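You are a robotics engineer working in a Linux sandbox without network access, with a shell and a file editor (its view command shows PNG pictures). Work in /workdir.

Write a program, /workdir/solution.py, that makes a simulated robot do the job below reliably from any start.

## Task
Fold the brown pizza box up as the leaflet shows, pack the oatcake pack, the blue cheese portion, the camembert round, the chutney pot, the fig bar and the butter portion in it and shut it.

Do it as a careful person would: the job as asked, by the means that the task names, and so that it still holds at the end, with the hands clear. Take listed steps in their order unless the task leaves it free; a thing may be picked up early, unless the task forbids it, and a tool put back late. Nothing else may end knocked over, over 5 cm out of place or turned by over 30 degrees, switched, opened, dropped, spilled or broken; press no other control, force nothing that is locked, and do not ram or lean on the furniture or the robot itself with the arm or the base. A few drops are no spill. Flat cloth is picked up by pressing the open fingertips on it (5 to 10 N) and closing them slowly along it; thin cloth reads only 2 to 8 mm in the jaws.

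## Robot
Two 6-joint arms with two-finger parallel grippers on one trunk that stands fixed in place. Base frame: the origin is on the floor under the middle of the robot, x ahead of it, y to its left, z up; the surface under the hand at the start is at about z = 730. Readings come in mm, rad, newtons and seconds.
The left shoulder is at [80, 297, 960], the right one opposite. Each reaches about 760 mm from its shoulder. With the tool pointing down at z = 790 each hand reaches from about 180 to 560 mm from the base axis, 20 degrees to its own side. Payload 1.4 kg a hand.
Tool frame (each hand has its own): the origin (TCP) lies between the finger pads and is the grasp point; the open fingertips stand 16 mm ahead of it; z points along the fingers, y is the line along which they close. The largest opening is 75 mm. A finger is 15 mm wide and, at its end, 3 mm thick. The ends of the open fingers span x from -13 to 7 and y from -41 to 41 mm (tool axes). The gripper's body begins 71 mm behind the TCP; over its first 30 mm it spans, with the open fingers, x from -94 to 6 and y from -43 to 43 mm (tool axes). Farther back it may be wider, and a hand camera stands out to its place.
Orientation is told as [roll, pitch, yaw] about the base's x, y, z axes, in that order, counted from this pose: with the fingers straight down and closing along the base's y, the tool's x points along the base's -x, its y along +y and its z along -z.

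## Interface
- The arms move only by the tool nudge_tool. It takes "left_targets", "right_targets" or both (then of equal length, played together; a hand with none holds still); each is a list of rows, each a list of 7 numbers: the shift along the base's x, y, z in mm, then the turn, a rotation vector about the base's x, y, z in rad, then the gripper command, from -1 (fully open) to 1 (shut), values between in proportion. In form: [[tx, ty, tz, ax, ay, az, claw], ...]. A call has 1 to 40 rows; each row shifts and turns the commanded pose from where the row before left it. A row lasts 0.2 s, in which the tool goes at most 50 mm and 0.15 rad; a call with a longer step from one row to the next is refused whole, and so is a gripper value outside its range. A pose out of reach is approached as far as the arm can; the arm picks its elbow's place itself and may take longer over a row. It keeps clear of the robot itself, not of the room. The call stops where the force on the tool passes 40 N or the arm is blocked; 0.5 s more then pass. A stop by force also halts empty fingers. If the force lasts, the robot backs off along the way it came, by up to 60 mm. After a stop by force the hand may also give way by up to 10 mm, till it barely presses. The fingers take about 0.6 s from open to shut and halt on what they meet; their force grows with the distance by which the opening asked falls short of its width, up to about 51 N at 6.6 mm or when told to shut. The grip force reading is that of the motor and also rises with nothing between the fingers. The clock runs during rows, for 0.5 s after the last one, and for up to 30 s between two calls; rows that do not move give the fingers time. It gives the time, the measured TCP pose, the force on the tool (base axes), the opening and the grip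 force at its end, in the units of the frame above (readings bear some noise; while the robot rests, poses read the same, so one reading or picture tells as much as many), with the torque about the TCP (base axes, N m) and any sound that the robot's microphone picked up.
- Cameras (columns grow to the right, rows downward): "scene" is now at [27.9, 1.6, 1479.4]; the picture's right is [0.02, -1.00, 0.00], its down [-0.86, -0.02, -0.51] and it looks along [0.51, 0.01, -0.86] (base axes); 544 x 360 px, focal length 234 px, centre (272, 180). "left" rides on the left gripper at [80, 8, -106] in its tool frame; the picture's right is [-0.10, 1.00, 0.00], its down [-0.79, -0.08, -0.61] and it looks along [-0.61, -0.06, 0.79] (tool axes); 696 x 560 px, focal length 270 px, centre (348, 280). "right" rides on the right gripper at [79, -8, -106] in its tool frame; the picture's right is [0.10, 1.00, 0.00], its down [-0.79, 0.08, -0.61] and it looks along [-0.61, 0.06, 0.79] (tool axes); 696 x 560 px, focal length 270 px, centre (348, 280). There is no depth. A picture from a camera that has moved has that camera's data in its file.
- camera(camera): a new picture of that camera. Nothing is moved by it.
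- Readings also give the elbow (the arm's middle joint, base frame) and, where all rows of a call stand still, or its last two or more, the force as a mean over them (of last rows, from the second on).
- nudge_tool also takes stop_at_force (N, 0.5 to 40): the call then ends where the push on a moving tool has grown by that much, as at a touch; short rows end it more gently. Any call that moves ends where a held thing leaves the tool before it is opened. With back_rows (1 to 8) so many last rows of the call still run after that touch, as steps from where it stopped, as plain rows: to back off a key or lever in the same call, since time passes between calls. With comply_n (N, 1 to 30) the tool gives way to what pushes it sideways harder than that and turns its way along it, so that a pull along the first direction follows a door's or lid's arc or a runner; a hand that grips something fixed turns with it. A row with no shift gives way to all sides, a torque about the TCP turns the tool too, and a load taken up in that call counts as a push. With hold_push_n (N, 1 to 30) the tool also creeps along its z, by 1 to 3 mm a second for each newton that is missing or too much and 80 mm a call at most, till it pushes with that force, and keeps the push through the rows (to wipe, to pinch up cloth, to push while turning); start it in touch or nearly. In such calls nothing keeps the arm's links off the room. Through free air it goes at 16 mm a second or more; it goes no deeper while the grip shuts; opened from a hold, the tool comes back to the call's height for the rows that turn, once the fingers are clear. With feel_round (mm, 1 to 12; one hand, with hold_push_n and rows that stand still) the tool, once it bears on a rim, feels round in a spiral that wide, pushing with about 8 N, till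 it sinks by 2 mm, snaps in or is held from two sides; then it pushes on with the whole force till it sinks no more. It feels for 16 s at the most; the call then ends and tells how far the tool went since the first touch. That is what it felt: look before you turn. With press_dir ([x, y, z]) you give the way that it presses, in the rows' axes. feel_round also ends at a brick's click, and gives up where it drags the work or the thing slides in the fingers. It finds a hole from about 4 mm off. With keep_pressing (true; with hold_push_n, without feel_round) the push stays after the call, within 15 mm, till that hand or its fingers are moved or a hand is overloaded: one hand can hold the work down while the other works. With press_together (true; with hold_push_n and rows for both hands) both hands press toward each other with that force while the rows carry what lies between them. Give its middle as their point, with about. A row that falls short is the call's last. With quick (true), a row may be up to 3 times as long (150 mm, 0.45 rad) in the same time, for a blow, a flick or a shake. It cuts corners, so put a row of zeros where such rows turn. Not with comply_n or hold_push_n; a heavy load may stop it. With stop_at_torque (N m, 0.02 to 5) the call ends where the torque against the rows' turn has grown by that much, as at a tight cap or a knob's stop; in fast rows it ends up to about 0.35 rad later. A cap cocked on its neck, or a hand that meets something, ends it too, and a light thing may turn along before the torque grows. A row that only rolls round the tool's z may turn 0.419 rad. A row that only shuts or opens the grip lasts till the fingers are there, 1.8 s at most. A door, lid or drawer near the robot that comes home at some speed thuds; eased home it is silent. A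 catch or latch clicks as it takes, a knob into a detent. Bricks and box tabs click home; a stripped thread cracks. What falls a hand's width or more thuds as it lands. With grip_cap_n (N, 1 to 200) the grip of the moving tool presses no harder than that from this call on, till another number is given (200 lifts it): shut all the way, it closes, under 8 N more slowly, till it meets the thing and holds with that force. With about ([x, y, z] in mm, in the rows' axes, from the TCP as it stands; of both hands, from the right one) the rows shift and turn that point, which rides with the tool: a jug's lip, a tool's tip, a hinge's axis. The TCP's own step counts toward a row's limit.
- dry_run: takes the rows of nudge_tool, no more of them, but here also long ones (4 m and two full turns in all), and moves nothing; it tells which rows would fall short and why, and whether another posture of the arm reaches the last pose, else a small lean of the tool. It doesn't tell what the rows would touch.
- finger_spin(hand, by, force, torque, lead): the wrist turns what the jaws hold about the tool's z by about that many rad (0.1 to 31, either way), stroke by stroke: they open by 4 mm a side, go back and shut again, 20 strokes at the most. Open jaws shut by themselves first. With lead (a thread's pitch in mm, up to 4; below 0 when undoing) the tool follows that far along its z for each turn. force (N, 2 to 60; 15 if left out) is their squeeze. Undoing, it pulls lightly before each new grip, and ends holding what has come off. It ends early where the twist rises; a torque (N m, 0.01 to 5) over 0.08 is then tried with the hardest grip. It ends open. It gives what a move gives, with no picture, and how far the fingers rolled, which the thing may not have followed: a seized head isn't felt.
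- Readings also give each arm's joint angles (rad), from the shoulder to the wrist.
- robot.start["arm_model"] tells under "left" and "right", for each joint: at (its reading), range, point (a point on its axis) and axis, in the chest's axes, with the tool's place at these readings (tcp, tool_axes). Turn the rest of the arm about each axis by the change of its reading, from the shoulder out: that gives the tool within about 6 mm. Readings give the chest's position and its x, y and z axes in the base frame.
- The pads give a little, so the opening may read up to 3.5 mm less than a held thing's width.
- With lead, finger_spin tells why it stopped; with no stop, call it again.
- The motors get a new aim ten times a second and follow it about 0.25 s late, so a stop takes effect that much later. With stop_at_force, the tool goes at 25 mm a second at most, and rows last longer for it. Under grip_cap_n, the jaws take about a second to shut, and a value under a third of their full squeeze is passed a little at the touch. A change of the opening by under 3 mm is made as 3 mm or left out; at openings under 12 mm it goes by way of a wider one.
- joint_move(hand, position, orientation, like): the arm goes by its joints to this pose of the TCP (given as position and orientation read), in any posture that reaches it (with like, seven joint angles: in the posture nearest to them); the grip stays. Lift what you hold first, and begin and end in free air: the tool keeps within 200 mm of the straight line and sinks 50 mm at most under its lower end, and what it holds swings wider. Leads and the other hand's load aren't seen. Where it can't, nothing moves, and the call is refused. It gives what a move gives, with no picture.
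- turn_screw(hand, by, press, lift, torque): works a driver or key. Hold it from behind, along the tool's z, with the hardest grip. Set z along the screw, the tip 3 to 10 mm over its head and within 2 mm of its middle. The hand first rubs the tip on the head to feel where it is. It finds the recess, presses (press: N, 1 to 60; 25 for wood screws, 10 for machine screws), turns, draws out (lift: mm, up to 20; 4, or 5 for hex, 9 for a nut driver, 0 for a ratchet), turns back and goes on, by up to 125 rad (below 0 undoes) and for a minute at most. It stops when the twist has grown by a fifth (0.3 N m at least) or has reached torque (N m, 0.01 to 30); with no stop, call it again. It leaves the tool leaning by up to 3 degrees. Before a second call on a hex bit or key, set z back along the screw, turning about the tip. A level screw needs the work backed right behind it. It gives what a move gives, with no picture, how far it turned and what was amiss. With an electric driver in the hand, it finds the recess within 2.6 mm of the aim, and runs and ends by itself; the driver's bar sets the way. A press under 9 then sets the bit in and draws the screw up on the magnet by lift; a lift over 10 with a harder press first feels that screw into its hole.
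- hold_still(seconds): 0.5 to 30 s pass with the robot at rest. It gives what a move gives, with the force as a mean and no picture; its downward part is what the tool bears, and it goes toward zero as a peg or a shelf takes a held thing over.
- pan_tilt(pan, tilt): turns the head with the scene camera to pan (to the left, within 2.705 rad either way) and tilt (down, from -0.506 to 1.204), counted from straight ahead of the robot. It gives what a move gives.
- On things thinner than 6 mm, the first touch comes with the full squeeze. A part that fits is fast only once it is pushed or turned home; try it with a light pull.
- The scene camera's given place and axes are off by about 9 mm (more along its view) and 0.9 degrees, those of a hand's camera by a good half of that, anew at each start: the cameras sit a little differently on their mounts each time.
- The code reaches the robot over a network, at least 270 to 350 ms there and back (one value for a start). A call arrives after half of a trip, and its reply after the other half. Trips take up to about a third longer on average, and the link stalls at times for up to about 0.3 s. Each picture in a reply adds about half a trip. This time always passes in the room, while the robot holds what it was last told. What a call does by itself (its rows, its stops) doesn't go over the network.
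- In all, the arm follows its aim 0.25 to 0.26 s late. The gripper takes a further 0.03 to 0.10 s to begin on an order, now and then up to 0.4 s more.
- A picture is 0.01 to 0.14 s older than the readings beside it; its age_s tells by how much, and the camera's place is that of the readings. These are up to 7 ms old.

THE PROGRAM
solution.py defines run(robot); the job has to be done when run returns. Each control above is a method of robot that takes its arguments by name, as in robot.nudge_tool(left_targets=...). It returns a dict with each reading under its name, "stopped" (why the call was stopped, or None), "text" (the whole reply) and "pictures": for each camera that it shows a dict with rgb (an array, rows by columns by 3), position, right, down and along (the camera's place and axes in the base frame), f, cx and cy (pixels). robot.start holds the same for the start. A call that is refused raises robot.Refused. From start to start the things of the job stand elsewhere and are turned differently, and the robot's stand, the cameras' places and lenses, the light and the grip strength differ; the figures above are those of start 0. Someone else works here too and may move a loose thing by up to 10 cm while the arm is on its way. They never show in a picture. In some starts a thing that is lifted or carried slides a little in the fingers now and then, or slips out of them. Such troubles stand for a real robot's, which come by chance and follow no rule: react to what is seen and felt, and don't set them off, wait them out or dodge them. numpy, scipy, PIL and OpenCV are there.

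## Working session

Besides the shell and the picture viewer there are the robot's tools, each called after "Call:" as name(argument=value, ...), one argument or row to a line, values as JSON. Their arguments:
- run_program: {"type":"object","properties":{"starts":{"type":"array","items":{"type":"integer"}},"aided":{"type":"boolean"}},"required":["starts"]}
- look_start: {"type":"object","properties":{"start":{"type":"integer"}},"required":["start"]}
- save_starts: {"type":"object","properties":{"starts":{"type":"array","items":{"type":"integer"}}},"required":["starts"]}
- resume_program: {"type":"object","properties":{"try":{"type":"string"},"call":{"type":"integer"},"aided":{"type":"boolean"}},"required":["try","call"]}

Start 0 reads:
time_s: 0.0
left_position: [393.3, 248.0, 942.4]
left_orientation: [-0.01, 0.002, -0.004]
left_ft_force: [0.3, 0.0, 0.0]
left_moment: [0.01, 0.01, -0.03]
left_gripper_width: 74.9
left_gripper_force: 0.1
left_joint angles: [0.133, 0.426, 0.0, 1.456, 1.26, 1.56, 0.129]
left_elbow: [187.8, 283.1, 1200.0]
right_position: [316.7, -96.9, 942.7]
right_orientation: [0.011, 0.002, 0.012]
right_ft_force: [1.3, 0.5, 0.2]
right_moment: [-0.02, 0.03, -0.01]
right_gripper_width: 74.9
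right_gripper_force: 0.0
right_joint angles: [0.59, 0.353, 0.0, 1.557, 1.227, 1.56, 0.578]
right_elbow: [151.9, -238.1, 1208.1]
chest position: [-0.0, -0.1, 959.9]
chest axes: [[1.0, 0.0, 0.0], [0.0, 1.0, 0.0], [0.0, 0.0, 1.0]]
head pan, tilt: [0.021, 1.035]
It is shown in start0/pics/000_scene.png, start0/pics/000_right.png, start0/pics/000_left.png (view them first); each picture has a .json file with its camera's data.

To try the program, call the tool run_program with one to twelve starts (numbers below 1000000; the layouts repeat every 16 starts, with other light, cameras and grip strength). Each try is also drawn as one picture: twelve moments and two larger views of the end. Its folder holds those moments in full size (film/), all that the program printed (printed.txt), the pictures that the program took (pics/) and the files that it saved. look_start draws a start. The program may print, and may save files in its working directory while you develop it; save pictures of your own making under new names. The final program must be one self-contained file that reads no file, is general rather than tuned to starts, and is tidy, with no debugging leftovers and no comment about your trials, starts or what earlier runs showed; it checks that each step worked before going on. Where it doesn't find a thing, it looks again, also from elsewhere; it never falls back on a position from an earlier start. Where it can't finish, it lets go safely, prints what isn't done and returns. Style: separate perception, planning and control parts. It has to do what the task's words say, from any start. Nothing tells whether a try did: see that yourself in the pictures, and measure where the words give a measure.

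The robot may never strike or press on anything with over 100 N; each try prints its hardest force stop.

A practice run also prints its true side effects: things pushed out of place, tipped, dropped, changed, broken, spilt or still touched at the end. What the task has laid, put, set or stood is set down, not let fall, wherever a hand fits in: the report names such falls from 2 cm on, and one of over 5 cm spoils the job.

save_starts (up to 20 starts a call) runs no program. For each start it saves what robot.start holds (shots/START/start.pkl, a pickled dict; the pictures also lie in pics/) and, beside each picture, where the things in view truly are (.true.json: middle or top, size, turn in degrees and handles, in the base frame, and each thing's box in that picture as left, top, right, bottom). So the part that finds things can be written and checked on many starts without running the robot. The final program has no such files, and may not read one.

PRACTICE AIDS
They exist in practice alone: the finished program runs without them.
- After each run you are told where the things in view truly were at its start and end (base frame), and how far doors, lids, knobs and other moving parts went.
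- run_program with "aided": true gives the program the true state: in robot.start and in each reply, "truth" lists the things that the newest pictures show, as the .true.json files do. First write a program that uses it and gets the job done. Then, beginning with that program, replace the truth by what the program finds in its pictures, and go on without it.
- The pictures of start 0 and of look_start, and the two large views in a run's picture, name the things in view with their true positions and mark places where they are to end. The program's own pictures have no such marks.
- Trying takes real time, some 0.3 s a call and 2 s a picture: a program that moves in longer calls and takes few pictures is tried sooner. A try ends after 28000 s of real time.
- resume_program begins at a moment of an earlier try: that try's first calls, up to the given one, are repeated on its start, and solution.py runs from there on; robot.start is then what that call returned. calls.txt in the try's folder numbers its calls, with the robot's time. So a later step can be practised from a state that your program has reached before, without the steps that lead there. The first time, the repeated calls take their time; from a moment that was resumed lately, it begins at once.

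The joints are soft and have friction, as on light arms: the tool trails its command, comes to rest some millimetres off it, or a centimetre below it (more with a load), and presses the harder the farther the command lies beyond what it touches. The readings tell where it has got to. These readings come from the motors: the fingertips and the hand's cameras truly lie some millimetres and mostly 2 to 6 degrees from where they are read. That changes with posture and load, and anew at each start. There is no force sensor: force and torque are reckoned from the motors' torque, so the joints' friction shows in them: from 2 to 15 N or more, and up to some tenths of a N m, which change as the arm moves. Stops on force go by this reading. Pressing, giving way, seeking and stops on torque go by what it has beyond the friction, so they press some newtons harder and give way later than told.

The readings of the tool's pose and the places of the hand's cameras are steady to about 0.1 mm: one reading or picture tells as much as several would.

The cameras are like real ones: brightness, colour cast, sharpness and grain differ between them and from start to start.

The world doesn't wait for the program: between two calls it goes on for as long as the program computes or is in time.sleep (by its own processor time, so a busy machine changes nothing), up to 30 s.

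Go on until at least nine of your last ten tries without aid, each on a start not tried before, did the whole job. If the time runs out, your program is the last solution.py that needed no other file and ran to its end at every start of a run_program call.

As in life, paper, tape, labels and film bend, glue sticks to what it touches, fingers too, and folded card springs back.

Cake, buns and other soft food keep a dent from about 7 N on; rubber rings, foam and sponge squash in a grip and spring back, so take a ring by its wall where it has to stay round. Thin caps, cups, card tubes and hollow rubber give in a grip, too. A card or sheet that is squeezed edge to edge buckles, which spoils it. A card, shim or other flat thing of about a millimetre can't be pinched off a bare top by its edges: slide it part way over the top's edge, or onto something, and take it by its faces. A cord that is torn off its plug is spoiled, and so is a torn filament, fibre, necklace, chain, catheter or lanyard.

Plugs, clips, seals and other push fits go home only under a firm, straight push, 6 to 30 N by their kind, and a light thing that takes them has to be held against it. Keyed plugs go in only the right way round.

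```bash
cd /workdir; ls -laR . | head -50; nproc; free -g; python3 -c "import sys; print(sys.version)"; pip list 2>/dev/null
```

```text
.:
total 16
drwxr-xr-x  4 agent agent 4096 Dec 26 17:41 .
drwxr-xr-x 22 root  root  4096 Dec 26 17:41 ..
drwxr-xr-x  2 agent agent 4096 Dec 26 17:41 pics
drwxr-xr-x  3 agent agent 4096 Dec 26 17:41 start0

./pics:
total 8
drwxr-xr-x 2 agent agent 4096 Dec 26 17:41 .
drwxr-xr-x 4 agent agent 4096 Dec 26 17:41 ..

./start0:
total 12
drwxr-xr-x 3 agent agent 4096 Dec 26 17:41 .
drwxr-xr-x 4 agent agent 4096 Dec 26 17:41 ..
drwxr-xr-x 2 agent agent 4096 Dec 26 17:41 pics

./start0/pics:
total 1296
drwxr-xr-x 2 agent agent   4096 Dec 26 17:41 .
drwxr-xr-x 3 agent agent   4096 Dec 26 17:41 ..
-rw-r--r-- 1 agent agent    197 Jan  1  1970 000_left.json
-rw-r--r-- 1 agent agent 496463 Jan  1  1970 000_left.png
-rw-r--r-- 1 agent agent    196 Jan  1  1970 000_right.json
-rw-r--r-- 1 agent agent 494746 Jan  1  1970 000_right.png
-rw-r--r-- 1 agent agent    188 Jan  1  1970 000_scene.json
-rw-r--r-- 1 agent agent 307684 Jan  1  1970 000_scene.png
2
               total        used        free      shared  buff/cache   available
Mem:               3           0           3           0           0           3
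Swap:              0           0           0
3.13.15 (main, Aug  5 2026, 12:25:43) [GCC 15.3.0]
```

View /workdir/start0/pics/000_scene.png

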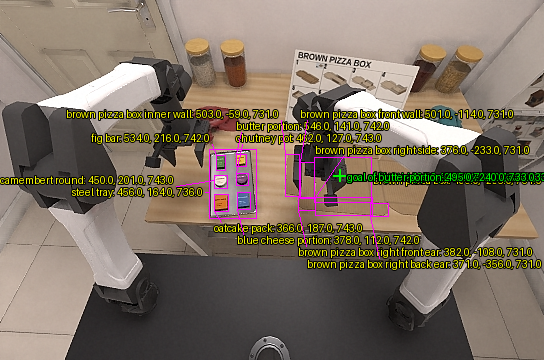

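View /workdir/start0/pics/000_left.png

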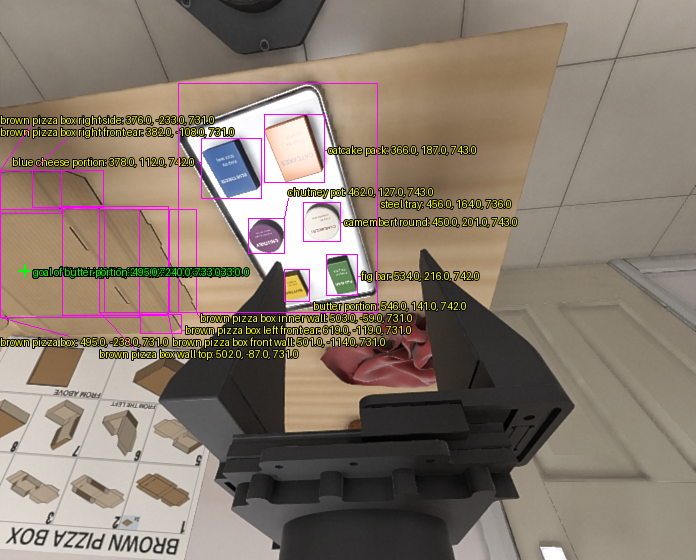

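View /workdir/start0/pics/000_right.png

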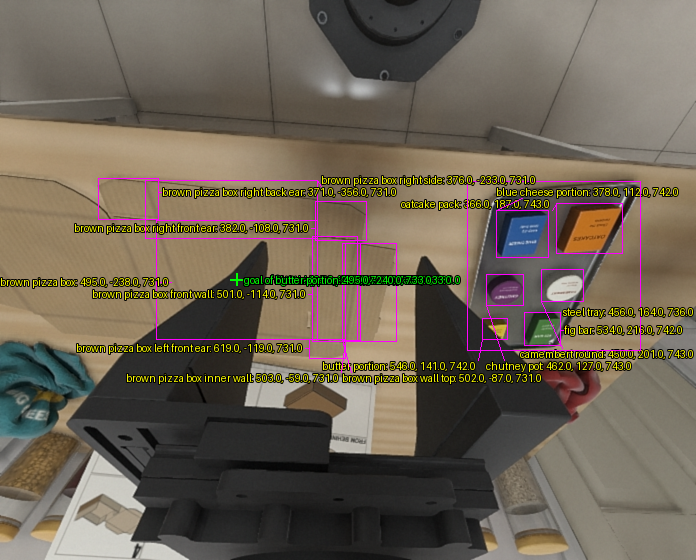

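Call:
save_starts(
  starts=[0,1,2,3,4,5,6,7,8,9,10,11,12,13,14,15],
)

```text
shots/0: start.pkl, pics/000_scene.true.json, pics/000_right.true.json, pics/000_left.true.json
shots/1: start.pkl, pics/000_scene.true.json, pics/000_right.true.json, pics/000_left.true.json
shots/2: start.pkl, pics/000_scene.true.json, pics/000_right.true.json, pics/000_left.true.json
shots/3: start.pkl, pics/000_scene.true.json, pics/000_right.true.json, pics/000_left.true.json
shots/4: start.pkl, pics/000_scene.true.json, pics/000_right.true.json, pics/000_left.true.json
shots/5: start.pkl, pics/000_scene.true.json, pics/000_right.true.json, pics/000_left.true.json
shots/6: start.pkl, pics/000_scene.true.json, pics/000_right.true.json, pics/000_left.true.json
shots/7: start.pkl, pics/000_scene.true.json, pics/000_right.true.json, pics/000_left.true.json
shots/8: start.pkl, pics/000_scene.true.json, pics/000_right.true.json, pics/000_left.true.json
shots/9: start.pkl, pics/000_scene.true.json, pics/000_right.true.json, pics/000_left.true.json
shots/10: start.pkl, pics/000_scene.true.json, pics/000_right.true.json, pics/000_left.true.json
shots/11: start.pkl, pics/000_scene.true.json, pics/000_right.true.json, pics/000_left.true.json
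shots/12: start.pkl, pics/000_scene.true.json, pics/000_right.true.json, pics/000_left.true.json
shots/13: start.pkl, pics/000_scene.true.json, pics/000_right.true.json, pics/000_left.true.json
shots/14: start.pkl, pics/000_scene.true.json, pics/000_right.true.json, pics/000_left.true.json
shots/15: start.pkl, pics/000_scene.true.json, pics/000_right.true.json, pics/000_left.true.json
```

```bash
cd /workdir; cat start0/pics/*.json; python3 -c "
import numpy, scipy, cv2, PIL; print(numpy.__version__, scipy.__version__, cv2.__version__, PIL.__version__)"; python3 -c "import matplotlib" ; python3 -c "import mujoco"
```

```text
{"position": [315.3, 258.2, 1048.4], "right": [0.1012, 0.9948, -0.0118], "down": [0.7874, -0.0728, 0.6122], "along": [0.608, -0.0712, -0.7907], "f": 269.5, "cx": 348.0, "cy": 280.0, "age_s": 0.043}{"position": [237.0, -107.3, 1048.6], "right": [-0.1099, 0.9939, 0.0093], "down": [0.7874, 0.0814, 0.611], "along": [0.6065, 0.0745, -0.7916], "f": 269.5, "cx": 348.0, "cy": 280.0, "age_s": 0.029}{"position": [27.9, 1.6, 1479.4], "right": [0.0215, -0.9998, 0.0], "down": [-0.86, -0.0185, -0.51], "along": [0.5099, 0.011, -0.8602], "f": 234.5, "cx": 272.0, "cy": 180.0, "age_s": 0.051}2.3.5 1.16.1 4.12.0 12.3.0Traceback (most recent call last):
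  File "<string>", line 1, in <module>
    import matplotlib
ModuleNotFoundError: No module named 'matplotlib'
```

```bash
cd /workdir; ls -la shots/0 shots/0/pics; cat shots/0/pics/000_scene.true.json; echo; cat shots/0/pics/000_right.true.json; python3 -c "
import pickle
d=pickle.load(open('shots/0/start.pkl','rb'))
for k,v in d.items():
    if k=='pictures':
        for c,p in v.items(): print(c,{a:(b if a!='rgb' else b.shape) for a,b in p.items()})
    else: print(k,repr(v))
"
```

```text
shots/0:
total 2876
drwxr-xr-x  3 agent agent    4096 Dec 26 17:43 .
drwxr-xr-x 18 agent agent    4096 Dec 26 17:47 ..
drwxr-xr-x  2 agent agent    4096 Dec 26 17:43 pics
-rw-r--r--  1 agent agent 2930811 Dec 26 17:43 start.pkl

shots/0/pics:
total 1272
drwxr-xr-x 2 agent agent   4096 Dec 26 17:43 .
drwxr-xr-x 3 agent agent   4096 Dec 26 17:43 ..
-rw-r--r-- 1 agent agent    197 Jan  1  1970 000_left.json
-rw-r--r-- 1 agent agent 485413 Jan  1  1970 000_left.png
-rw-r--r-- 1 agent agent   3161 Jan  1  1970 000_left.true.json
-rw-r--r-- 1 agent agent    196 Jan  1  1970 000_right.json
-rw-r--r-- 1 agent agent 486829 Jan  1  1970 000_right.png
-rw-r--r-- 1 agent agent   3198 Jan  1  1970 000_right.true.json
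-rw-r--r-- 1 agent agent    188 Jan  1  1970 000_scene.json
-rw-r--r-- 1 agent agent 292789 Jan  1  1970 000_scene.png
-rw-r--r-- 1 agent agent   3141 Jan  1  1970 000_scene.true.json
{"time_s": 0.0, "things": [{"name": "brown pizza box", "centre": [495.0, -238.0, 731.0], "size": [188.0, 198.0, 3.0], "yaw": 177.0, "tilt": 0, "foot_top_z": [730.0, 733.0], "box": [314, 157, 371, 202]}, {"name": "oatcake pack", "centre": [366.0, 187.0, 743.0], "size": [44.0, 54.0, 18.0], "yaw": -81.0, "tilt": 0, "foot_top_z": [734.0, 752.0], "box": [214, 194, 228, 211]}, {"name": "brown pizza box inside", "top": [495.0, -240.0, 733.0], "size": [161.0, 161.0], "yaw": 177.0}, {"name": "blue cheese portion", "centre": [378.0, 112.0, 742.0], "size": [40.0, 52.0, 17.0], "yaw": -81.0, "tilt": 0, "foot_top_z": [734.0, 751.0], "box": [237, 192, 250, 209]}, {"name": "camembert round", "centre": [450.0, 201.0, 743.0], "size": [44.0, 44.0, 18.0], "yaw": -81.0, "tilt": 0, "foot_top_z": [734.0, 752.0], "box": [214, 175, 227, 188]}, {"name": "chutney pot", "centre": [462.0, 127.0, 743.0], "size": [42.0, 42.0, 18.0], "yaw": -81.0, "tilt": 0, "foot_top_z": [734.0, 752.0], "box": [236, 173, 248, 185]}, {"name": "fig bar", "centre": [534.0, 216.0, 742.0], "size": [30.0, 55.0, 17.0], "yaw": -81.0, "tilt": 0, "foot_top_z": [734.0, 751.0], "box": [216, 155, 225, 170]}, {"name": "butter portion", "centre": [546.0, 141.0, 742.0], "size": [34.0, 42.0, 16.0], "yaw": -81.0, "tilt": 0, "foot_top_z": [734.0, 750.0], "box": [236, 154, 246, 166]}, {"name": "brown pizza box right front ear", "centre": [382.0, -108.0, 731.0], "handles": [[388.0, -85.0, 731.0]], "moves": "turns", "axis": [1.0, -0.05, 0.0], "pivot": [380.0, -137.0, 731.0], "now": -0.0, "shut_open": [90.0, 0.0], "box": [298, 197, 315, 210]}, {"name": "steel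 tray", "centre": [456.0, 164.0, 736.0], "size": [160.0, 270.0, 12.0], "yaw": -81.0, "tilt": 0, "foot_top_z": [730.0, 742.0], "box": [209, 149, 256, 218]}, {"name": "brown pizza box right side", "centre": [376.0, -233.0, 731.0], "moves": "turns", "axis": [0.05, 1.0, 0.0], "pivot": [401.0, -234.0, 731.0], "now": 0.0, "shut_open": [90.0, 0.0], "box": [315, 197, 372, 215]}, {"name": "brown pizza box front wall", "centre": [501.0, -114.0, 731.0], "moves": "turns", "axis": [1.0, -0.05, 0.0], "pivot": [500.0, -139.0, 731.0], "now": -0.0, "shut_open": [90.0, 0.0], "box": [300, 162, 314, 198]}, {"name": "brown pizza box wall top", "centre": [502.0, -87.0, 731.0], "moves": "turns", "axis": [1.0, -0.05, 0.0], "pivot": [502.0, -90.0, 731.0], "now": -0.0, "shut_open": [90.0, 0.0]}, {"name": "brown pizza box inner wall", "centre": [503.0, -59.0, 731.0], "handles": [[504.0, -43.0, 731.0]], "moves": "turns", "axis": [1.0, -0.05, 0.0], "pivot": [502.0, -83.0, 731.0], "now": 0.0, "shut_open": [90.0, 0.0], "box": [285, 154, 299, 196]}, {"name": "brown pizza box right back ear", "centre": [371.0, -356.0, 731.0], "handles": [[374.0, -377.0, 731.0]], "moves": "turns", "axis": [-1.0, 0.05, 0.0], "pivot": [372.0, -328.0, 731.0], "now": 0.0, "shut_open": [90.0, 0.0], "box": [370, 203, 388, 216]}, {"name": "brown pizza box left front ear", "centre": [619.0, -119.0, 731.0], "handles": [[610.0, -96.0, 731.0]], "moves": "turns", "axis": [1.0, -0.05, 0.0], "pivot": [619.0, -148.0, 731.0], "now": -0.0, "shut_open": [90.0, 0.0]}]}
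{"time_s": 0.0, "things": [{"name": "brown pizza box", "centre": [495.0, -238.0, 731.0], "size": [188.0, 198.0, 3.0], "yaw": 177.0, "tilt": 0, "foot_top_z": [730.0, 733.0], "box": [156, 220, 317, 339]}, {"name": "oatcake pack", "centre": [366.0, 187.0, 743.0], "size": [44.0, 54.0, 18.0], "yaw": -81.0, "tilt": 0, "foot_top_z": [734.0, 752.0], "box": [556, 203, 622, 253]}, {"name": "brown pizza box inside", "top": [495.0, -240.0, 733.0], "size": [161.0, 161.0], "yaw": 177.0}, {"name": "blue cheese portion", "centre": [378.0, 112.0, 742.0], "size": [40.0, 52.0, 17.0], "yaw": -81.0, "tilt": 0, "foot_top_z": [734.0, 751.0], "box": [496, 210, 548, 257]}, {"name": "camembert round", "centre": [450.0, 201.0, 743.0], "size": [44.0, 44.0, 18.0], "yaw": -81.0, "tilt": 0, "foot_top_z": [734.0, 752.0], "box": [541, 269, 583, 301]}, {"name": "chutney pot", "centre": [462.0, 127.0, 743.0], "size": [42.0, 42.0, 18.0], "yaw": -81.0, "tilt": 0, "foot_top_z": [734.0, 752.0], "box": [486, 274, 523, 305]}, {"name": "fig bar", "centre": [534.0, 216.0, 742.0], "size": [30.0, 55.0, 17.0], "yaw": -81.0, "tilt": 0, "foot_top_z": [734.0, 751.0], "box": [524, 312, 560, 345]}, {"name": "butter portion", "centre": [546.0, 141.0, 742.0], "size": [34.0, 42.0, 16.0], "yaw": -81.0, "tilt": 0, "foot_top_z": [734.0, 750.0], "box": [482, 318, 507, 339]}, {"name": "brown pizza box right front ear", "centre": [382.0, -108.0, 731.0], "handles": [[388.0, -85.0, 731.0]], "moves": "turns", "axis": [1.0, -0.05, 0.0], "pivot": [380.0, -137.0, 731.0], "now": -0.0, "shut_open": [90.0, 0.0], "box": [315, 201, 366, 240]}, {"name": "steel tray", "centre": [456.0, 164.0, 736.0], "size": [160.0, 270.0, 12.0], "yaw": -81.0, "tilt": 0, "foot_top_z": [730.0, 742.0], "box": [467, 181, 640, 350]}, {"name": "brown pizza box right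 side", "centre": [376.0, -233.0, 731.0], "moves": "turns", "axis": [0.05, 1.0, 0.0], "pivot": [401.0, -234.0, 731.0], "now": 0.0, "shut_open": [90.0, 0.0], "box": [145, 180, 317, 238]}, {"name": "brown pizza box front wall", "centre": [501.0, -114.0, 731.0], "moves": "turns", "axis": [1.0, -0.05, 0.0], "pivot": [500.0, -139.0, 731.0], "now": -0.0, "shut_open": [90.0, 0.0], "box": [312, 236, 357, 341]}, {"name": "brown pizza box wall top", "centre": [502.0, -87.0, 731.0], "moves": "turns", "axis": [1.0, -0.05, 0.0], "pivot": [502.0, -90.0, 731.0], "now": -0.0, "shut_open": [90.0, 0.0], "box": [342, 243, 360, 340]}, {"name": "brown pizza box inner wall", "centre": [503.0, -59.0, 731.0], "handles": [[504.0, -43.0, 731.0]], "moves": "turns", "axis": [1.0, -0.05, 0.0], "pivot": [502.0, -83.0, 731.0], "now": 0.0, "shut_open": [90.0, 0.0], "box": [345, 243, 396, 341]}, {"name": "brown pizza box right back ear", "centre": [371.0, -356.0, 731.0], "handles": [[374.0, -377.0, 731.0]], "moves": "turns", "axis": [-1.0, 0.05, 0.0], "pivot": [372.0, -328.0, 731.0], "now": 0.0, "shut_open": [90.0, 0.0], "box": [98, 178, 158, 219]}, {"name": "brown pizza box left front ear", "centre": [619.0, -119.0, 731.0], "handles": [[610.0, -96.0, 731.0]], "moves": "turns", "axis": [1.0, -0.05, 0.0], "pivot": [619.0, -148.0, 731.0], "now": -0.0, "shut_open": [90.0, 0.0], "box": [309, 339, 345, 358]}]}stopped None
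text 'time_s: 0.0\nleft_position: [393.3, 248.0, 942.4]\nleft_orientation: [-0.01, 0.002, -0.004]\nleft_ft_force: [0.3, 0.0, 0.0]\nleft_moment: [0.01, 0.01, -0.03]\nleft_gripper_width: 74.9\nleft_gripper_force: 0.1\nleft_joint angles: [0.133, 0.426, 0.0, 1.456, 1.26, 1.56, 0.129]\nleft_elbow: [187.8, 283.1, 1200.0]\nright_position: [316.7, -96.9, 942.7]\nright_orientation: [0.011, 0.002, 0.012]\nright_ft_force: [1.3, 0.5, 0.2]\nright_moment: [-0.02, 0.03, -0.01]\nright_gripper_width: 74.9\nright_gripper_force: 0.0\nright_joint angles: [0.59, 0.353, 0.0, 1.557, 1.227, 1.56, 0.578]\nright_elbow: [151.9, -238.1, 1208.1]\nchest position: [-0.0, -0.1, 959.9]\nchest axes: [[1.0, 0.0, 0.0], [0.0, 1.0, 0.0], [0.0, 0.0, 1.0]]\nhead pan, tilt: [0.021, 1.035]'
time_s 0.0
left_position [393.3, 248.0, 942.4]
left_orientation [-0.01, 0.002, -0.004]
left_ft_force [0.3, 0.0, 0.0]
left_moment [0.01, 0.01, -0.03]
left_gripper_width 74.9
left_gripper_force 0.1
left_joint angles [0.133, 0.426, 0.0, 1.456, 1.26, 1.56, 0.129]
left_elbow [187.8, 283.1, 1200.0]
right_position [316.7, -96.9, 942.7]
right_orientation [0.011, 0.002, 0.012]
right_ft_force [1.3, 0.5, 0.2]
right_moment [-0.02, 0.03, -0.01]
right_gripper_width 74.9
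right_gripper_force 0.0
right_joint angles [0.59, 0.353, 0.0, 1.557, 1.227, 1.56, 0.578]
right_elbow [151.9, -238.1, 1208.1]
chest position [-0.0, -0.1, 959.9]
chest axes [[1.0, 0.0, 0.0], [0.0, 1.0, 0.0], [0.0, 0.0, 1.0]]
head pan, tilt [0.021, 1.035]
scene {'position': array([  27.9,    1.6, 1479.4]), 'right': array([ 0.0215, -0.9998,  0.    ]), 'down': array([-0.86  , -0.0185, -0.51  ]), 'along': array([ 0.5099,  0.011 , -0.8602]), 'f': 234.5, 'cx': 272.0, 'cy': 180.0, 'age_s': 0.051, 'rgb': (360, 544, 3)}
right {'position': array([ 237. , -107.3, 1048.6]), 'right': array([-0.1099,  0.9939,  0.0093]), 'down': array([0.7874, 0.0814, 0.611 ]), 'along': array([ 0.6065,  0.0745, -0.7916]), 'f': 269.5, 'cx': 348.0, 'cy': 280.0, 'age_s': 0.029, 'rgb': (560, 696, 3)}
left {'position': array([ 315.3,  258.2, 1048.4]), 'right': array([ 0.1012,  0.9948, -0.0118]), 'down': array([ 0.7874, -0.0728,  0.6122]), 'along': array([ 0.608 , -0.0712, -0.7907]), 'f': 269.5, 'cx': 348.0, 'cy': 280.0, 'age_s': 0.043, 'rgb': (560, 696, 3)}
arm_model {'left': {'at': [0.13282, 0.42603, 0.0, 1.45526, 1.26013, 1.56085, 0.12881], 'range': [[-2.58309, 3.01942], [-1.53589, 2.05949], [0.0, 0.0], [0.03491, 3.05433], [-1.53589, 1.53589], [0.03491, 3.10669], [-2.05949, 2.05949]], 'point': [[60.0, 300.0, -40.9], [79.8, 297.3, 0.0], [79.8, 297.3, 0.0], [188.0, 282.9, 240.4], [437.4, 249.5, 222.7], [476.5, 244.3, 148.7], [437.3, 249.2, 113.4]], 'axis': [[0.0, 0.0, -1.0], [0.1325, 0.9912, 0.0], [0.0, 0.0, 0.0], [0.1325, 0.9912, 0.0], [0.1325, 0.9912, 0.0], [0.9912, -0.1325, 0.0002], [0.0011, 0.0098, 1.0]], 'slides': [False, False, False, False, False, False, False], 'tcp': [393.2, 248.1, -17.6], 'tool_axes': [[-1.0, 0.004, 0.0011], [0.004, 0.9999, -0.0098], [-0.0011, -0.0098, -1.0]]}, 'right': {'at': [0.59044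, 0.35325, 0.0, 1.55666, 1.22784, 1.56067, 0.57805], 'range': [[-2.58309, 3.01942], [-1.53589, 2.05949], [0.0, 0.0], [0.03491, 3.05433], [-1.53589, 1.53589], [0.03491, 3.10669], [-2.05949, 2.05949]], 'point': [[60.0, -300.0, -40.9], [76.6, -288.8, 0.0], [76.6, -288.8, 0.0], [152.5, -238.0, 247.7], [361.0, -98.2, 222.8], [394.0, -76.1, 148.9], [361.1, -97.7, 113.5]], 'axis': [[0.0, 0.0, 1.0], [-0.5568, 0.8307, 0.0], [0.0, 0.0, 0.0], [-0.5568, 0.8307, 0.0], [-0.5568, 0.8307, 0.0], [-0.8307, -0.5568, -0.0039], [-0.0024, 0.0106, -0.9999]], 'slides': [False, False, False, False, False, False, False], 'tcp': [316.8, -96.9, -17.4], 'tool_axes': [[-0.9999, -0.0125, 0.0022], [-0.0125, 0.9999, 0.0106], [-0.0024, 0.0106, -0.9999]]}}
```

```bash
cd /workdir; mkdir -p v; cat > mont.py <<'E'
import sys
from PIL import Image, ImageDraw
def mont(files,out,cols,scale=1,crop=None,labels=None):
    ims=[Image.open(f).convert('RGB') if isinstance(f,str) else f for f in files]
    if crop: ims=[i.crop(crop) for i in ims]
    ims=[i.resize((int(i.width*scale),int(i.height*scale)),Image.LANCZOS) for i in ims]
    w=max(i.width for i in ims);h=max(i.height for i in ims)
    rows=(len(ims)+cols-1)//cols
    M=Image.new('RGB',(w*cols,h*rows))
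    for k,i in enumerate(ims):
        d=ImageDraw.Draw(i); d.text((3,3),labels[k] if labels else (files[k][-28:] if isinstance(files[k],str) else str(k)),fill=(255,255,0))
        M.paste(i,((k%cols)*w,(k//cols)*h))
    M.save(out)
E
python3 -c "
from mont import *
mont([f'shots/{i}/pics/000_scene.png' for i in range(16)],'v/m.png',4,1.15,crop=(70,20,480,280))
"
python3 - <<'E'
import json
for s in range(16):
    T={}
    for c in ('scene','left','right'):
        for t in json.load(open(f'/workdir/shots/{s}/pics/000_{c}.true.json'))['things']:
            T[t['name']]=t
    print(s)
    for n,t in T.items():
        if 'size' in t: print('   ',n,t.get('centre',t.get('top')),t['size'],t['yaw'])
E
```

```text
0
    brown pizza box [495.0, -238.0, 731.0] [188.0, 198.0, 3.0] 177.0
    oatcake pack [366.0, 187.0, 743.0] [44.0, 54.0, 18.0] -81.0
    brown pizza box inside [495.0, -240.0, 733.0] [161.0, 161.0] 177.0
    blue cheese portion [378.0, 112.0, 742.0] [40.0, 52.0, 17.0] -81.0
    camembert round [450.0, 201.0, 743.0] [44.0, 44.0, 18.0] -81.0
    chutney pot [462.0, 127.0, 743.0] [42.0, 42.0, 18.0] -81.0
    fig bar [534.0, 216.0, 742.0] [30.0, 55.0, 17.0] -81.0
    butter portion [546.0, 141.0, 742.0] [34.0, 42.0, 16.0] -81.0
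    steel tray [456.0, 164.0, 736.0] [160.0, 270.0, 12.0] -81.0
1
    brown pizza box [403.0, -279.0, 731.0] [188.0, 198.0, 3.0] 154.0
    oatcake pack [350.0, 71.0, 743.0] [44.0, 54.0, 18.0] -87.0
    brown pizza box inside [402.0, -281.0, 733.0] [161.0, 161.0] 154.0
    blue cheese portion [355.0, -5.0, 742.0] [40.0, 52.0, 17.0] -87.0
    camembert round [435.0, 76.0, 743.0] [44.0, 44.0, 18.0] -87.0
    chutney pot [440.0, 0.0, 743.0] [42.0, 42.0, 18.0] -87.0
    fig bar [520.0, 81.0, 742.0] [30.0, 55.0, 17.0] -87.0
    butter portion [525.0, 5.0, 742.0] [34.0, 42.0, 16.0] -87.0
2
    brown pizza box [547.0, -152.0, 731.0] [188.0, 198.0, 3.0] 158.0
    oatcake pack [489.0, 178.0, 743.0] [44.0, 54.0, 18.0] 5.0
    brown pizza box inside [546.0, -154.0, 733.0] [161.0, 161.0] 158.0
    blue cheese portion [565.0, 184.0, 742.0] [40.0, 52.0, 17.0] 5.0
    camembert round [482.0, 262.0, 743.0] [44.0, 44.0, 18.0] 5.0
    chutney pot [558.0, 269.0, 743.0] [42.0, 42.0, 18.0] 5.0
    fig bar [475.0, 347.0, 742.0] [30.0, 55.0, 17.0] 5.0
    butter portion [551.0, 353.0, 742.0] [34.0, 42.0, 16.0] 5.0
    steel tray [520.0, 265.0, 736.0] [160.0, 270.0, 12.0] 5.0
3
    brown pizza box [419.0, -136.0, 731.0] [188.0, 198.0, 3.0] -179.0
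    oatcake pack [337.0, 185.0, 743.0] [44.0, 54.0, 18.0] -85.0
    brown pizza box inside [419.0, -138.0, 733.0] [161.0, 161.0] -179.0
    blue cheese portion [343.0, 109.0, 742.0] [40.0, 52.0, 17.0] -85.0
    camembert round [422.0, 192.0, 743.0] [44.0, 44.0, 18.0] -85.0
    chutney pot [428.0, 117.0, 743.0] [42.0, 42.0, 18.0] -85.0
    fig bar [506.0, 200.0, 742.0] [30.0, 55.0, 17.0] -85.0
    butter portion [513.0, 124.0, 742.0] [34.0, 42.0, 16.0] -85.0
    steel tray [425.0, 154.0, 736.0] [160.0, 270.0, 12.0] -85.0
4
    brown pizza box [508.0, -145.0, 731.0] [188.0, 198.0, 3.0] -178.0
    oatcake pack [455.0, 142.0, 743.0] [44.0, 54.0, 18.0] 18.0
    brown pizza box inside [508.0, -147.0, 733.0] [161.0, 161.0] -178.0
    blue cheese portion [528.0, 166.0, 742.0] [40.0, 52.0, 17.0] 18.0
    camembert round [429.0, 223.0, 743.0] [44.0, 44.0, 18.0] 18.0
    chutney pot [501.0, 247.0, 743.0] [42.0, 42.0, 18.0] 18.0
    fig bar [402.0, 304.0, 742.0] [30.0, 55.0, 17.0] 18.0
    butter portion [475.0, 328.0, 742.0] [34.0, 42.0, 16.0] 18.0
    steel tray [465.0, 235.0, 736.0] [160.0, 270.0, 12.0] 18.0
5
    brown pizza box [394.0, -192.0, 731.0] [188.0, 198.0, 3.0] 174.0
    oatcake pack [305.0, 111.0, 743.0] [44.0, 54.0, 18.0] 9.0
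    brown pizza box inside [394.0, -194.0, 733.0] [161.0, 161.0] 174.0
    blue cheese portion [380.0, 122.0, 742.0] [40.0, 52.0, 17.0] 9.0
    camembert round [293.0, 195.0, 743.0] [44.0, 44.0, 18.0] 9.0
    chutney pot [368.0, 206.0, 743.0] [42.0, 42.0, 18.0] 9.0
    fig bar [280.0, 279.0, 742.0] [30.0, 55.0, 17.0] 9.0
    butter portion [355.0, 290.0, 742.0] [34.0, 42.0, 16.0] 9.0
    steel tray [330.0, 200.0, 736.0] [160.0, 270.0, 12.0] 9.0
6
    brown pizza box [533.0, -262.0, 731.0] [188.0, 198.0, 3.0] 170.0
    oatcake pack [445.0, 153.0, 743.0] [44.0, 54.0, 18.0] -100.0
    brown pizza box inside [533.0, -264.0, 733.0] [161.0, 161.0] 170.0
    blue cheese portion [432.0, 78.0, 742.0] [40.0, 52.0, 17.0] -100.0
    camembert round [529.0, 138.0, 743.0] [44.0, 44.0, 18.0] -100.0
    chutney pot [516.0, 63.0, 743.0] [42.0, 42.0, 18.0] -100.0
    fig bar [613.0, 123.0, 742.0] [30.0, 55.0, 17.0] -100.0
    butter portion [599.0, 49.0, 742.0] [34.0, 42.0, 16.0] -100.0
    steel tray [522.0, 101.0, 736.0] [160.0, 270.0, 12.0] -100.0
7
    brown pizza box [512.0, -208.0, 731.0] [188.0, 198.0, 3.0] 167.0
    oatcake pack [430.0, 197.0, 743.0] [44.0, 54.0, 18.0] -99.0
    brown pizza box inside [511.0, -209.0, 733.0] [161.0, 161.0] 167.0
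    blue cheese portion [418.0, 122.0, 742.0] [40.0, 52.0, 17.0] -99.0
    camembert round [514.0, 183.0, 743.0] [44.0, 44.0, 18.0] -99.0
    chutney pot [502.0, 109.0, 743.0] [42.0, 42.0, 18.0] -99.0
    fig bar [598.0, 170.0, 742.0] [30.0, 55.0, 17.0] -99.0
    butter portion [586.0, 95.0, 742.0] [34.0, 42.0, 16.0] -99.0
    steel tray [508.0, 146.0, 736.0] [160.0, 270.0, 12.0] -99.0
8
    brown pizza box [470.0, -182.0, 731.0] [188.0, 198.0, 3.0] 173.0
    oatcake pack [525.0, 261.0, 743.0] [44.0, 54.0, 18.0] 144.0
    blue cheese portion [463.0, 305.0, 742.0] [40.0, 52.0, 17.0] 144.0
    camembert round [476.0, 192.0, 743.0] [44.0, 44.0, 18.0] 144.0
    chutney pot [414.0, 236.0, 743.0] [42.0, 42.0, 18.0] 144.0
    fig bar [426.0, 123.0, 742.0] [30.0, 55.0, 17.0] 144.0
    butter portion [365.0, 167.0, 742.0] [34.0, 42.0, 16.0] 144.0
9
    brown pizza box [461.0, -306.0, 731.0] [188.0, 198.0, 3.0] 179.0
    oatcake pack [402.0, 14.0, 743.0] [44.0, 54.0, 18.0] -9.0
    brown pizza box inside [461.0, -308.0, 733.0] [161.0, 161.0] 179.0
    blue cheese portion [477.0, 2.0, 742.0] [40.0, 52.0, 17.0] -9.0
    camembert round [415.0, 98.0, 743.0] [44.0, 44.0, 18.0] -9.0
    chutney pot [491.0, 86.0, 743.0] [42.0, 42.0, 18.0] -9.0
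    fig bar [429.0, 182.0, 742.0] [30.0, 55.0, 17.0] -9.0
    butter portion [504.0, 170.0, 742.0] [34.0, 42.0, 16.0] -9.0
10
    brown pizza box [396.0, -283.0, 731.0] [188.0, 198.0, 3.0] -178.0
    oatcake pack [331.0, 125.0, 743.0] [44.0, 54.0, 18.0] -109.0
    brown pizza box inside [396.0, -285.0, 733.0] [161.0, 161.0] -178.0
    blue cheese portion [306.0, 53.0, 742.0] [40.0, 52.0, 17.0] -109.0
    camembert round [411.0, 98.0, 743.0] [44.0, 44.0, 18.0] -109.0
    chutney pot [387.0, 26.0, 743.0] [42.0, 42.0, 18.0] -109.0
    fig bar [492.0, 71.0, 742.0] [30.0, 55.0, 17.0] -109.0
    butter portion [467.0, -1.0, 742.0] [34.0, 42.0, 16.0] -109.0
    steel tray [399.0, 62.0, 736.0] [160.0, 270.0, 12.0] -109.0
11
    brown pizza box [405.0, -173.0, 731.0] [188.0, 198.0, 3.0] 145.0
    oatcake pack [357.0, 205.0, 743.0] [44.0, 54.0, 18.0] -93.0
    brown pizza box inside [404.0, -175.0, 733.0] [161.0, 161.0] 145.0
    blue cheese portion [353.0, 129.0, 742.0] [40.0, 52.0, 17.0] -93.0
    camembert round [442.0, 201.0, 743.0] [44.0, 44.0, 18.0] -93.0
    chutney pot [438.0, 125.0, 743.0] [42.0, 42.0, 18.0] -93.0
    fig bar [527.0, 196.0, 742.0] [30.0, 55.0, 17.0] -93.0
    butter portion [523.0, 120.0, 742.0] [34.0, 42.0, 16.0] -93.0
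    steel tray [440.0, 163.0, 736.0] [160.0, 270.0, 12.0] -93.0
12
    brown pizza box [507.0, -186.0, 731.0] [188.0, 198.0, 3.0] -168.0
    oatcake pack [484.0, 324.0, 743.0] [44.0, 54.0, 18.0] -174.0
    brown pizza box inside [508.0, -188.0, 733.0] [161.0, 161.0] -168.0
    blue cheese portion [409.0, 317.0, 742.0] [40.0, 52.0, 17.0] -174.0
    camembert round [493.0, 240.0, 743.0] [44.0, 44.0, 18.0] -174.0
    chutney pot [417.0, 232.0, 743.0] [42.0, 42.0, 18.0] -174.0
    fig bar [501.0, 155.0, 742.0] [30.0, 55.0, 17.0] -174.0
    butter portion [425.0, 148.0, 742.0] [34.0, 42.0, 16.0] -174.0
    steel tray [455.0, 236.0, 736.0] [160.0, 270.0, 12.0] -174.0
13
    brown pizza box [414.0, -173.0, 731.0] [188.0, 198.0, 3.0] -178.0
    oatcake pack [392.0, 196.0, 743.0] [44.0, 54.0, 18.0] -91.0
    brown pizza box inside [414.0, -175.0, 733.0] [161.0, 161.0] -178.0
    blue cheese portion [391.0, 120.0, 742.0] [40.0, 52.0, 17.0] -91.0
    camembert round [477.0, 195.0, 743.0] [44.0, 44.0, 18.0] -91.0
    chutney pot [476.0, 119.0, 743.0] [42.0, 42.0, 18.0] -91.0
    fig bar [562.0, 193.0, 742.0] [30.0, 55.0, 17.0] -91.0
    butter portion [561.0, 117.0, 742.0] [34.0, 42.0, 16.0] -91.0
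14
    brown pizza box [509.0, -159.0, 731.0] [188.0, 198.0, 3.0] -170.0
    oatcake pack [510.0, 331.0, 743.0] [44.0, 54.0, 18.0] -152.0
    brown pizza box inside [510.0, -161.0, 733.0] [161.0, 161.0] -170.0
    blue cheese portion [442.0, 296.0, 742.0] [40.0, 52.0, 17.0] -152.0
    camembert round [549.0, 256.0, 743.0] [44.0, 44.0, 18.0] -152.0
    chutney pot [482.0, 221.0, 743.0] [42.0, 42.0, 18.0] -152.0
    fig bar [589.0, 181.0, 742.0] [30.0, 55.0, 17.0] -152.0
    butter portion [521.0, 145.0, 742.0] [34.0, 42.0, 16.0] -152.0
    steel tray [516.0, 238.0, 736.0] [160.0, 270.0, 12.0] -152.0
15
    brown pizza box [531.0, -108.0, 731.0] [188.0, 198.0, 3.0] 157.0
    oatcake pack [465.0, 258.0, 743.0] [44.0, 54.0, 18.0] -100.0
    brown pizza box inside [530.0, -110.0, 733.0] [161.0, 161.0] 157.0
    blue cheese portion [452.0, 183.0, 742.0] [40.0, 52.0, 17.0] -100.0
    camembert round [549.0, 243.0, 743.0] [44.0, 44.0, 18.0] -100.0
    chutney pot [536.0, 168.0, 743.0] [42.0, 42.0, 18.0] -100.0
    fig bar [632.0, 229.0, 742.0] [30.0, 55.0, 17.0] -100.0
    butter portion [620.0, 154.0, 742.0] [34.0, 42.0, 16.0] -100.0
    steel tray [542.0, 206.0, 736.0] [160.0, 270.0, 12.0] -100.0
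```

View /workdir/v/m.png

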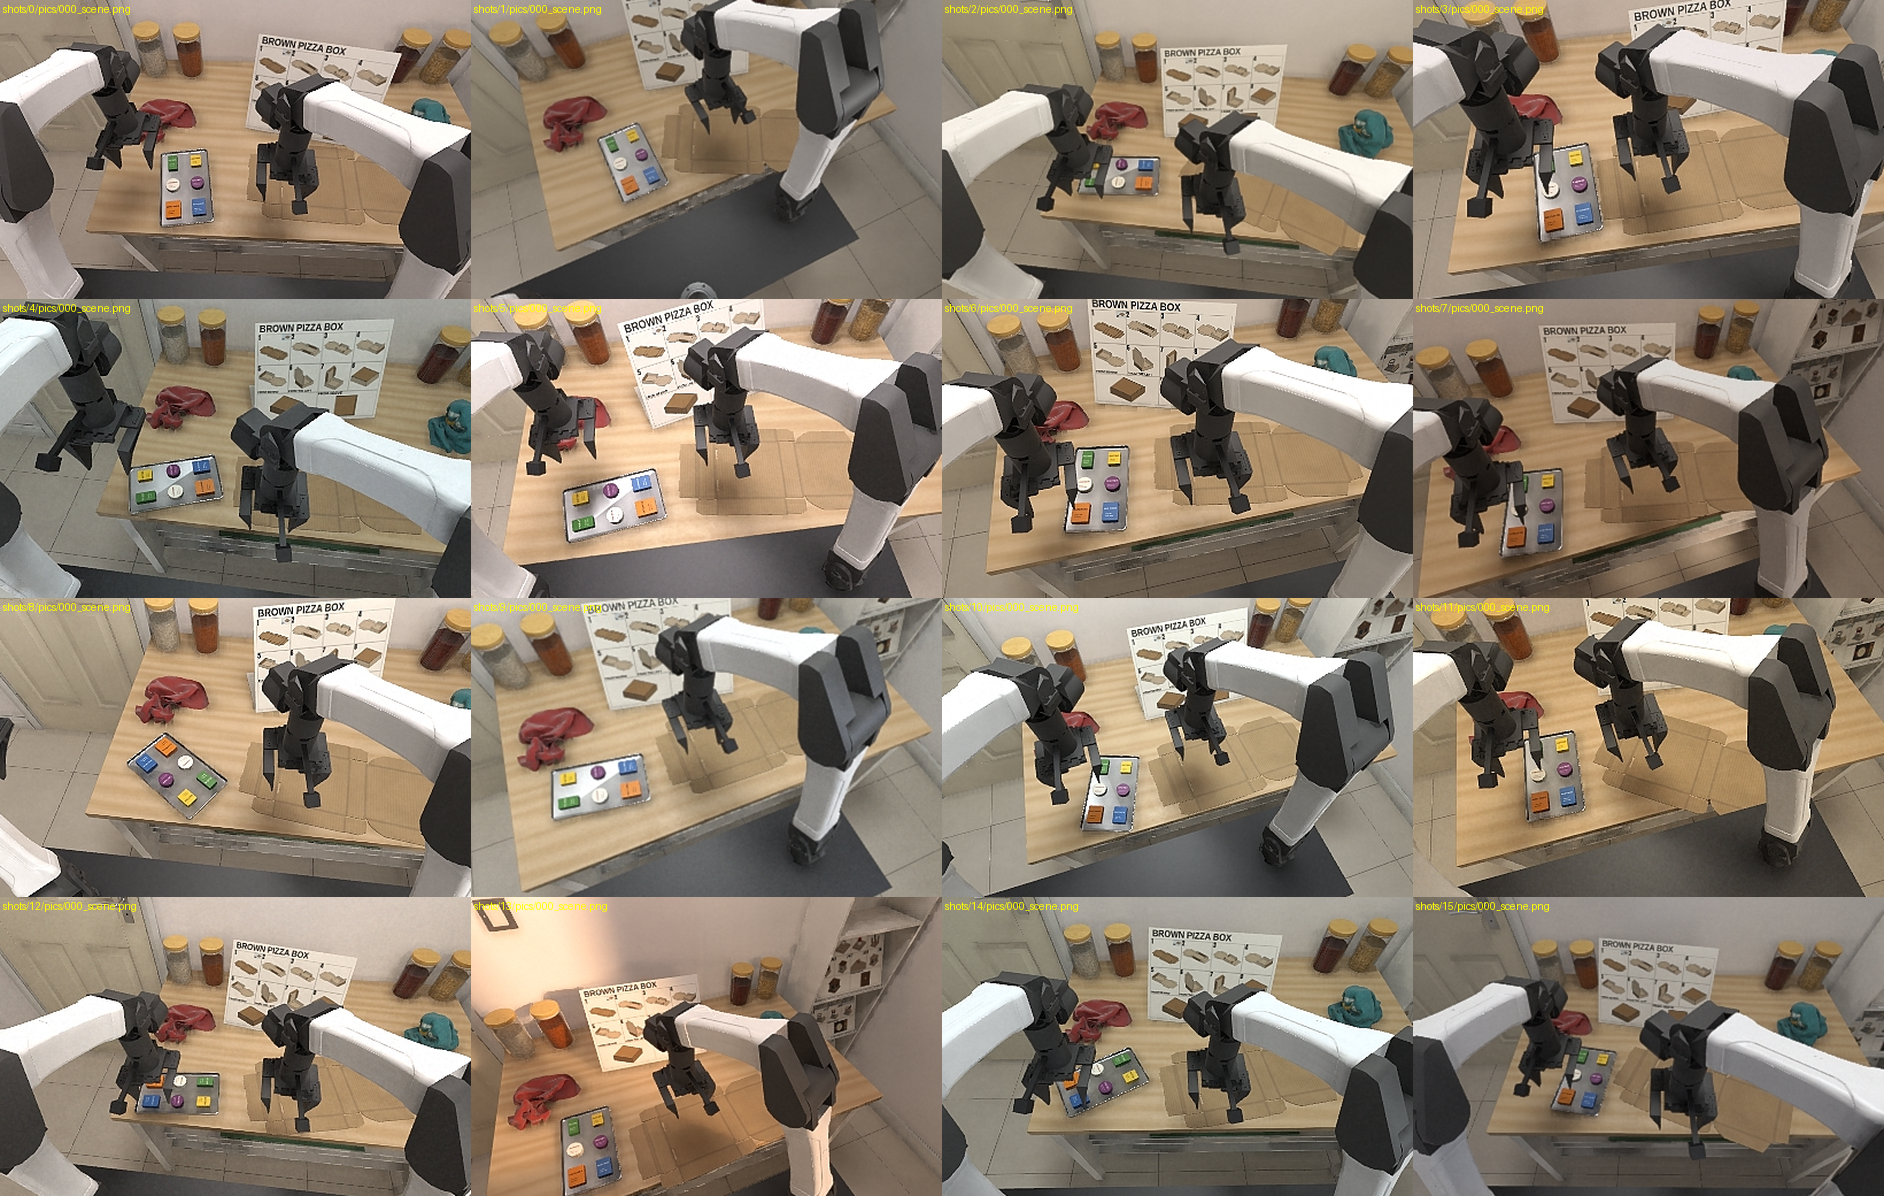

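```bash
cd /workdir; cat > solution.py <<'E'
import numpy as np, json
from scipy.spatial.transform import Rotation as Rot
R0=np.diag([-1.,1.,-1.])
def ori(rpy): return Rot.from_euler('xyz',rpy).as_matrix()@R0
def run(robot):
    st=robot.start
    cmd={h:[np.array(st[h+'_position']),ori(st[h+'_orientation'])] for h in('left','right')}
    def go(h,p,rpy,claw=-1):
        p0,Ra=cmd[h]; p=np.array(p,float); Rb=ori(rpy)
        rv=Rot.from_matrix(Rb@Ra.T).as_rotvec()
        n=int(max(np.linalg.norm(p-p0)/30,np.linalg.norm(rv)/0.12))+1
        rows=[list((p-p0)/n)+list(rv/n)+[claw]]*n
        r=robot.nudge_tool(**{h+'_targets':rows})
        cmd[h]=[p,Rb]
        print(h,p,rpy); print(r['text']); print(list(r['pictures']))
        return r
    print(json.dumps(st.get('truth')))
    go('right',[450,-200,960],[0,-0.9,0]); robot.camera(camera='right')
    go('right',[600,-130,960],[0,-1.0,0]); robot.camera(camera='right')
    go('right',[600,-260,960],[0,-1.0,0]); robot.camera(camera='right')
    go('right',[600,-130,880],[0,-1.0,0]); robot.camera(camera='right')
    go('right',[600,-260,880],[0,-1.0,0]); robot.camera(camera='right')
    go('right',[520,-320,950],[0,0,0]); robot.camera(camera='right')
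    go('right',[540,-200,850],[0,0,0]); robot.camera(camera='right')
    go('right',[540,-450,850],[0,0,0]); robot.camera(camera='right')
    go('right',[450,-150,800],[0,0,0]); robot.camera(camera='right')
    r=go('right',[250,-500,950],[0,0,-0.8]); r=robot.camera(camera='scene')
    print(r['text']); print(json.dumps(r.get('truth')))
E
```

```text
(no output)
```

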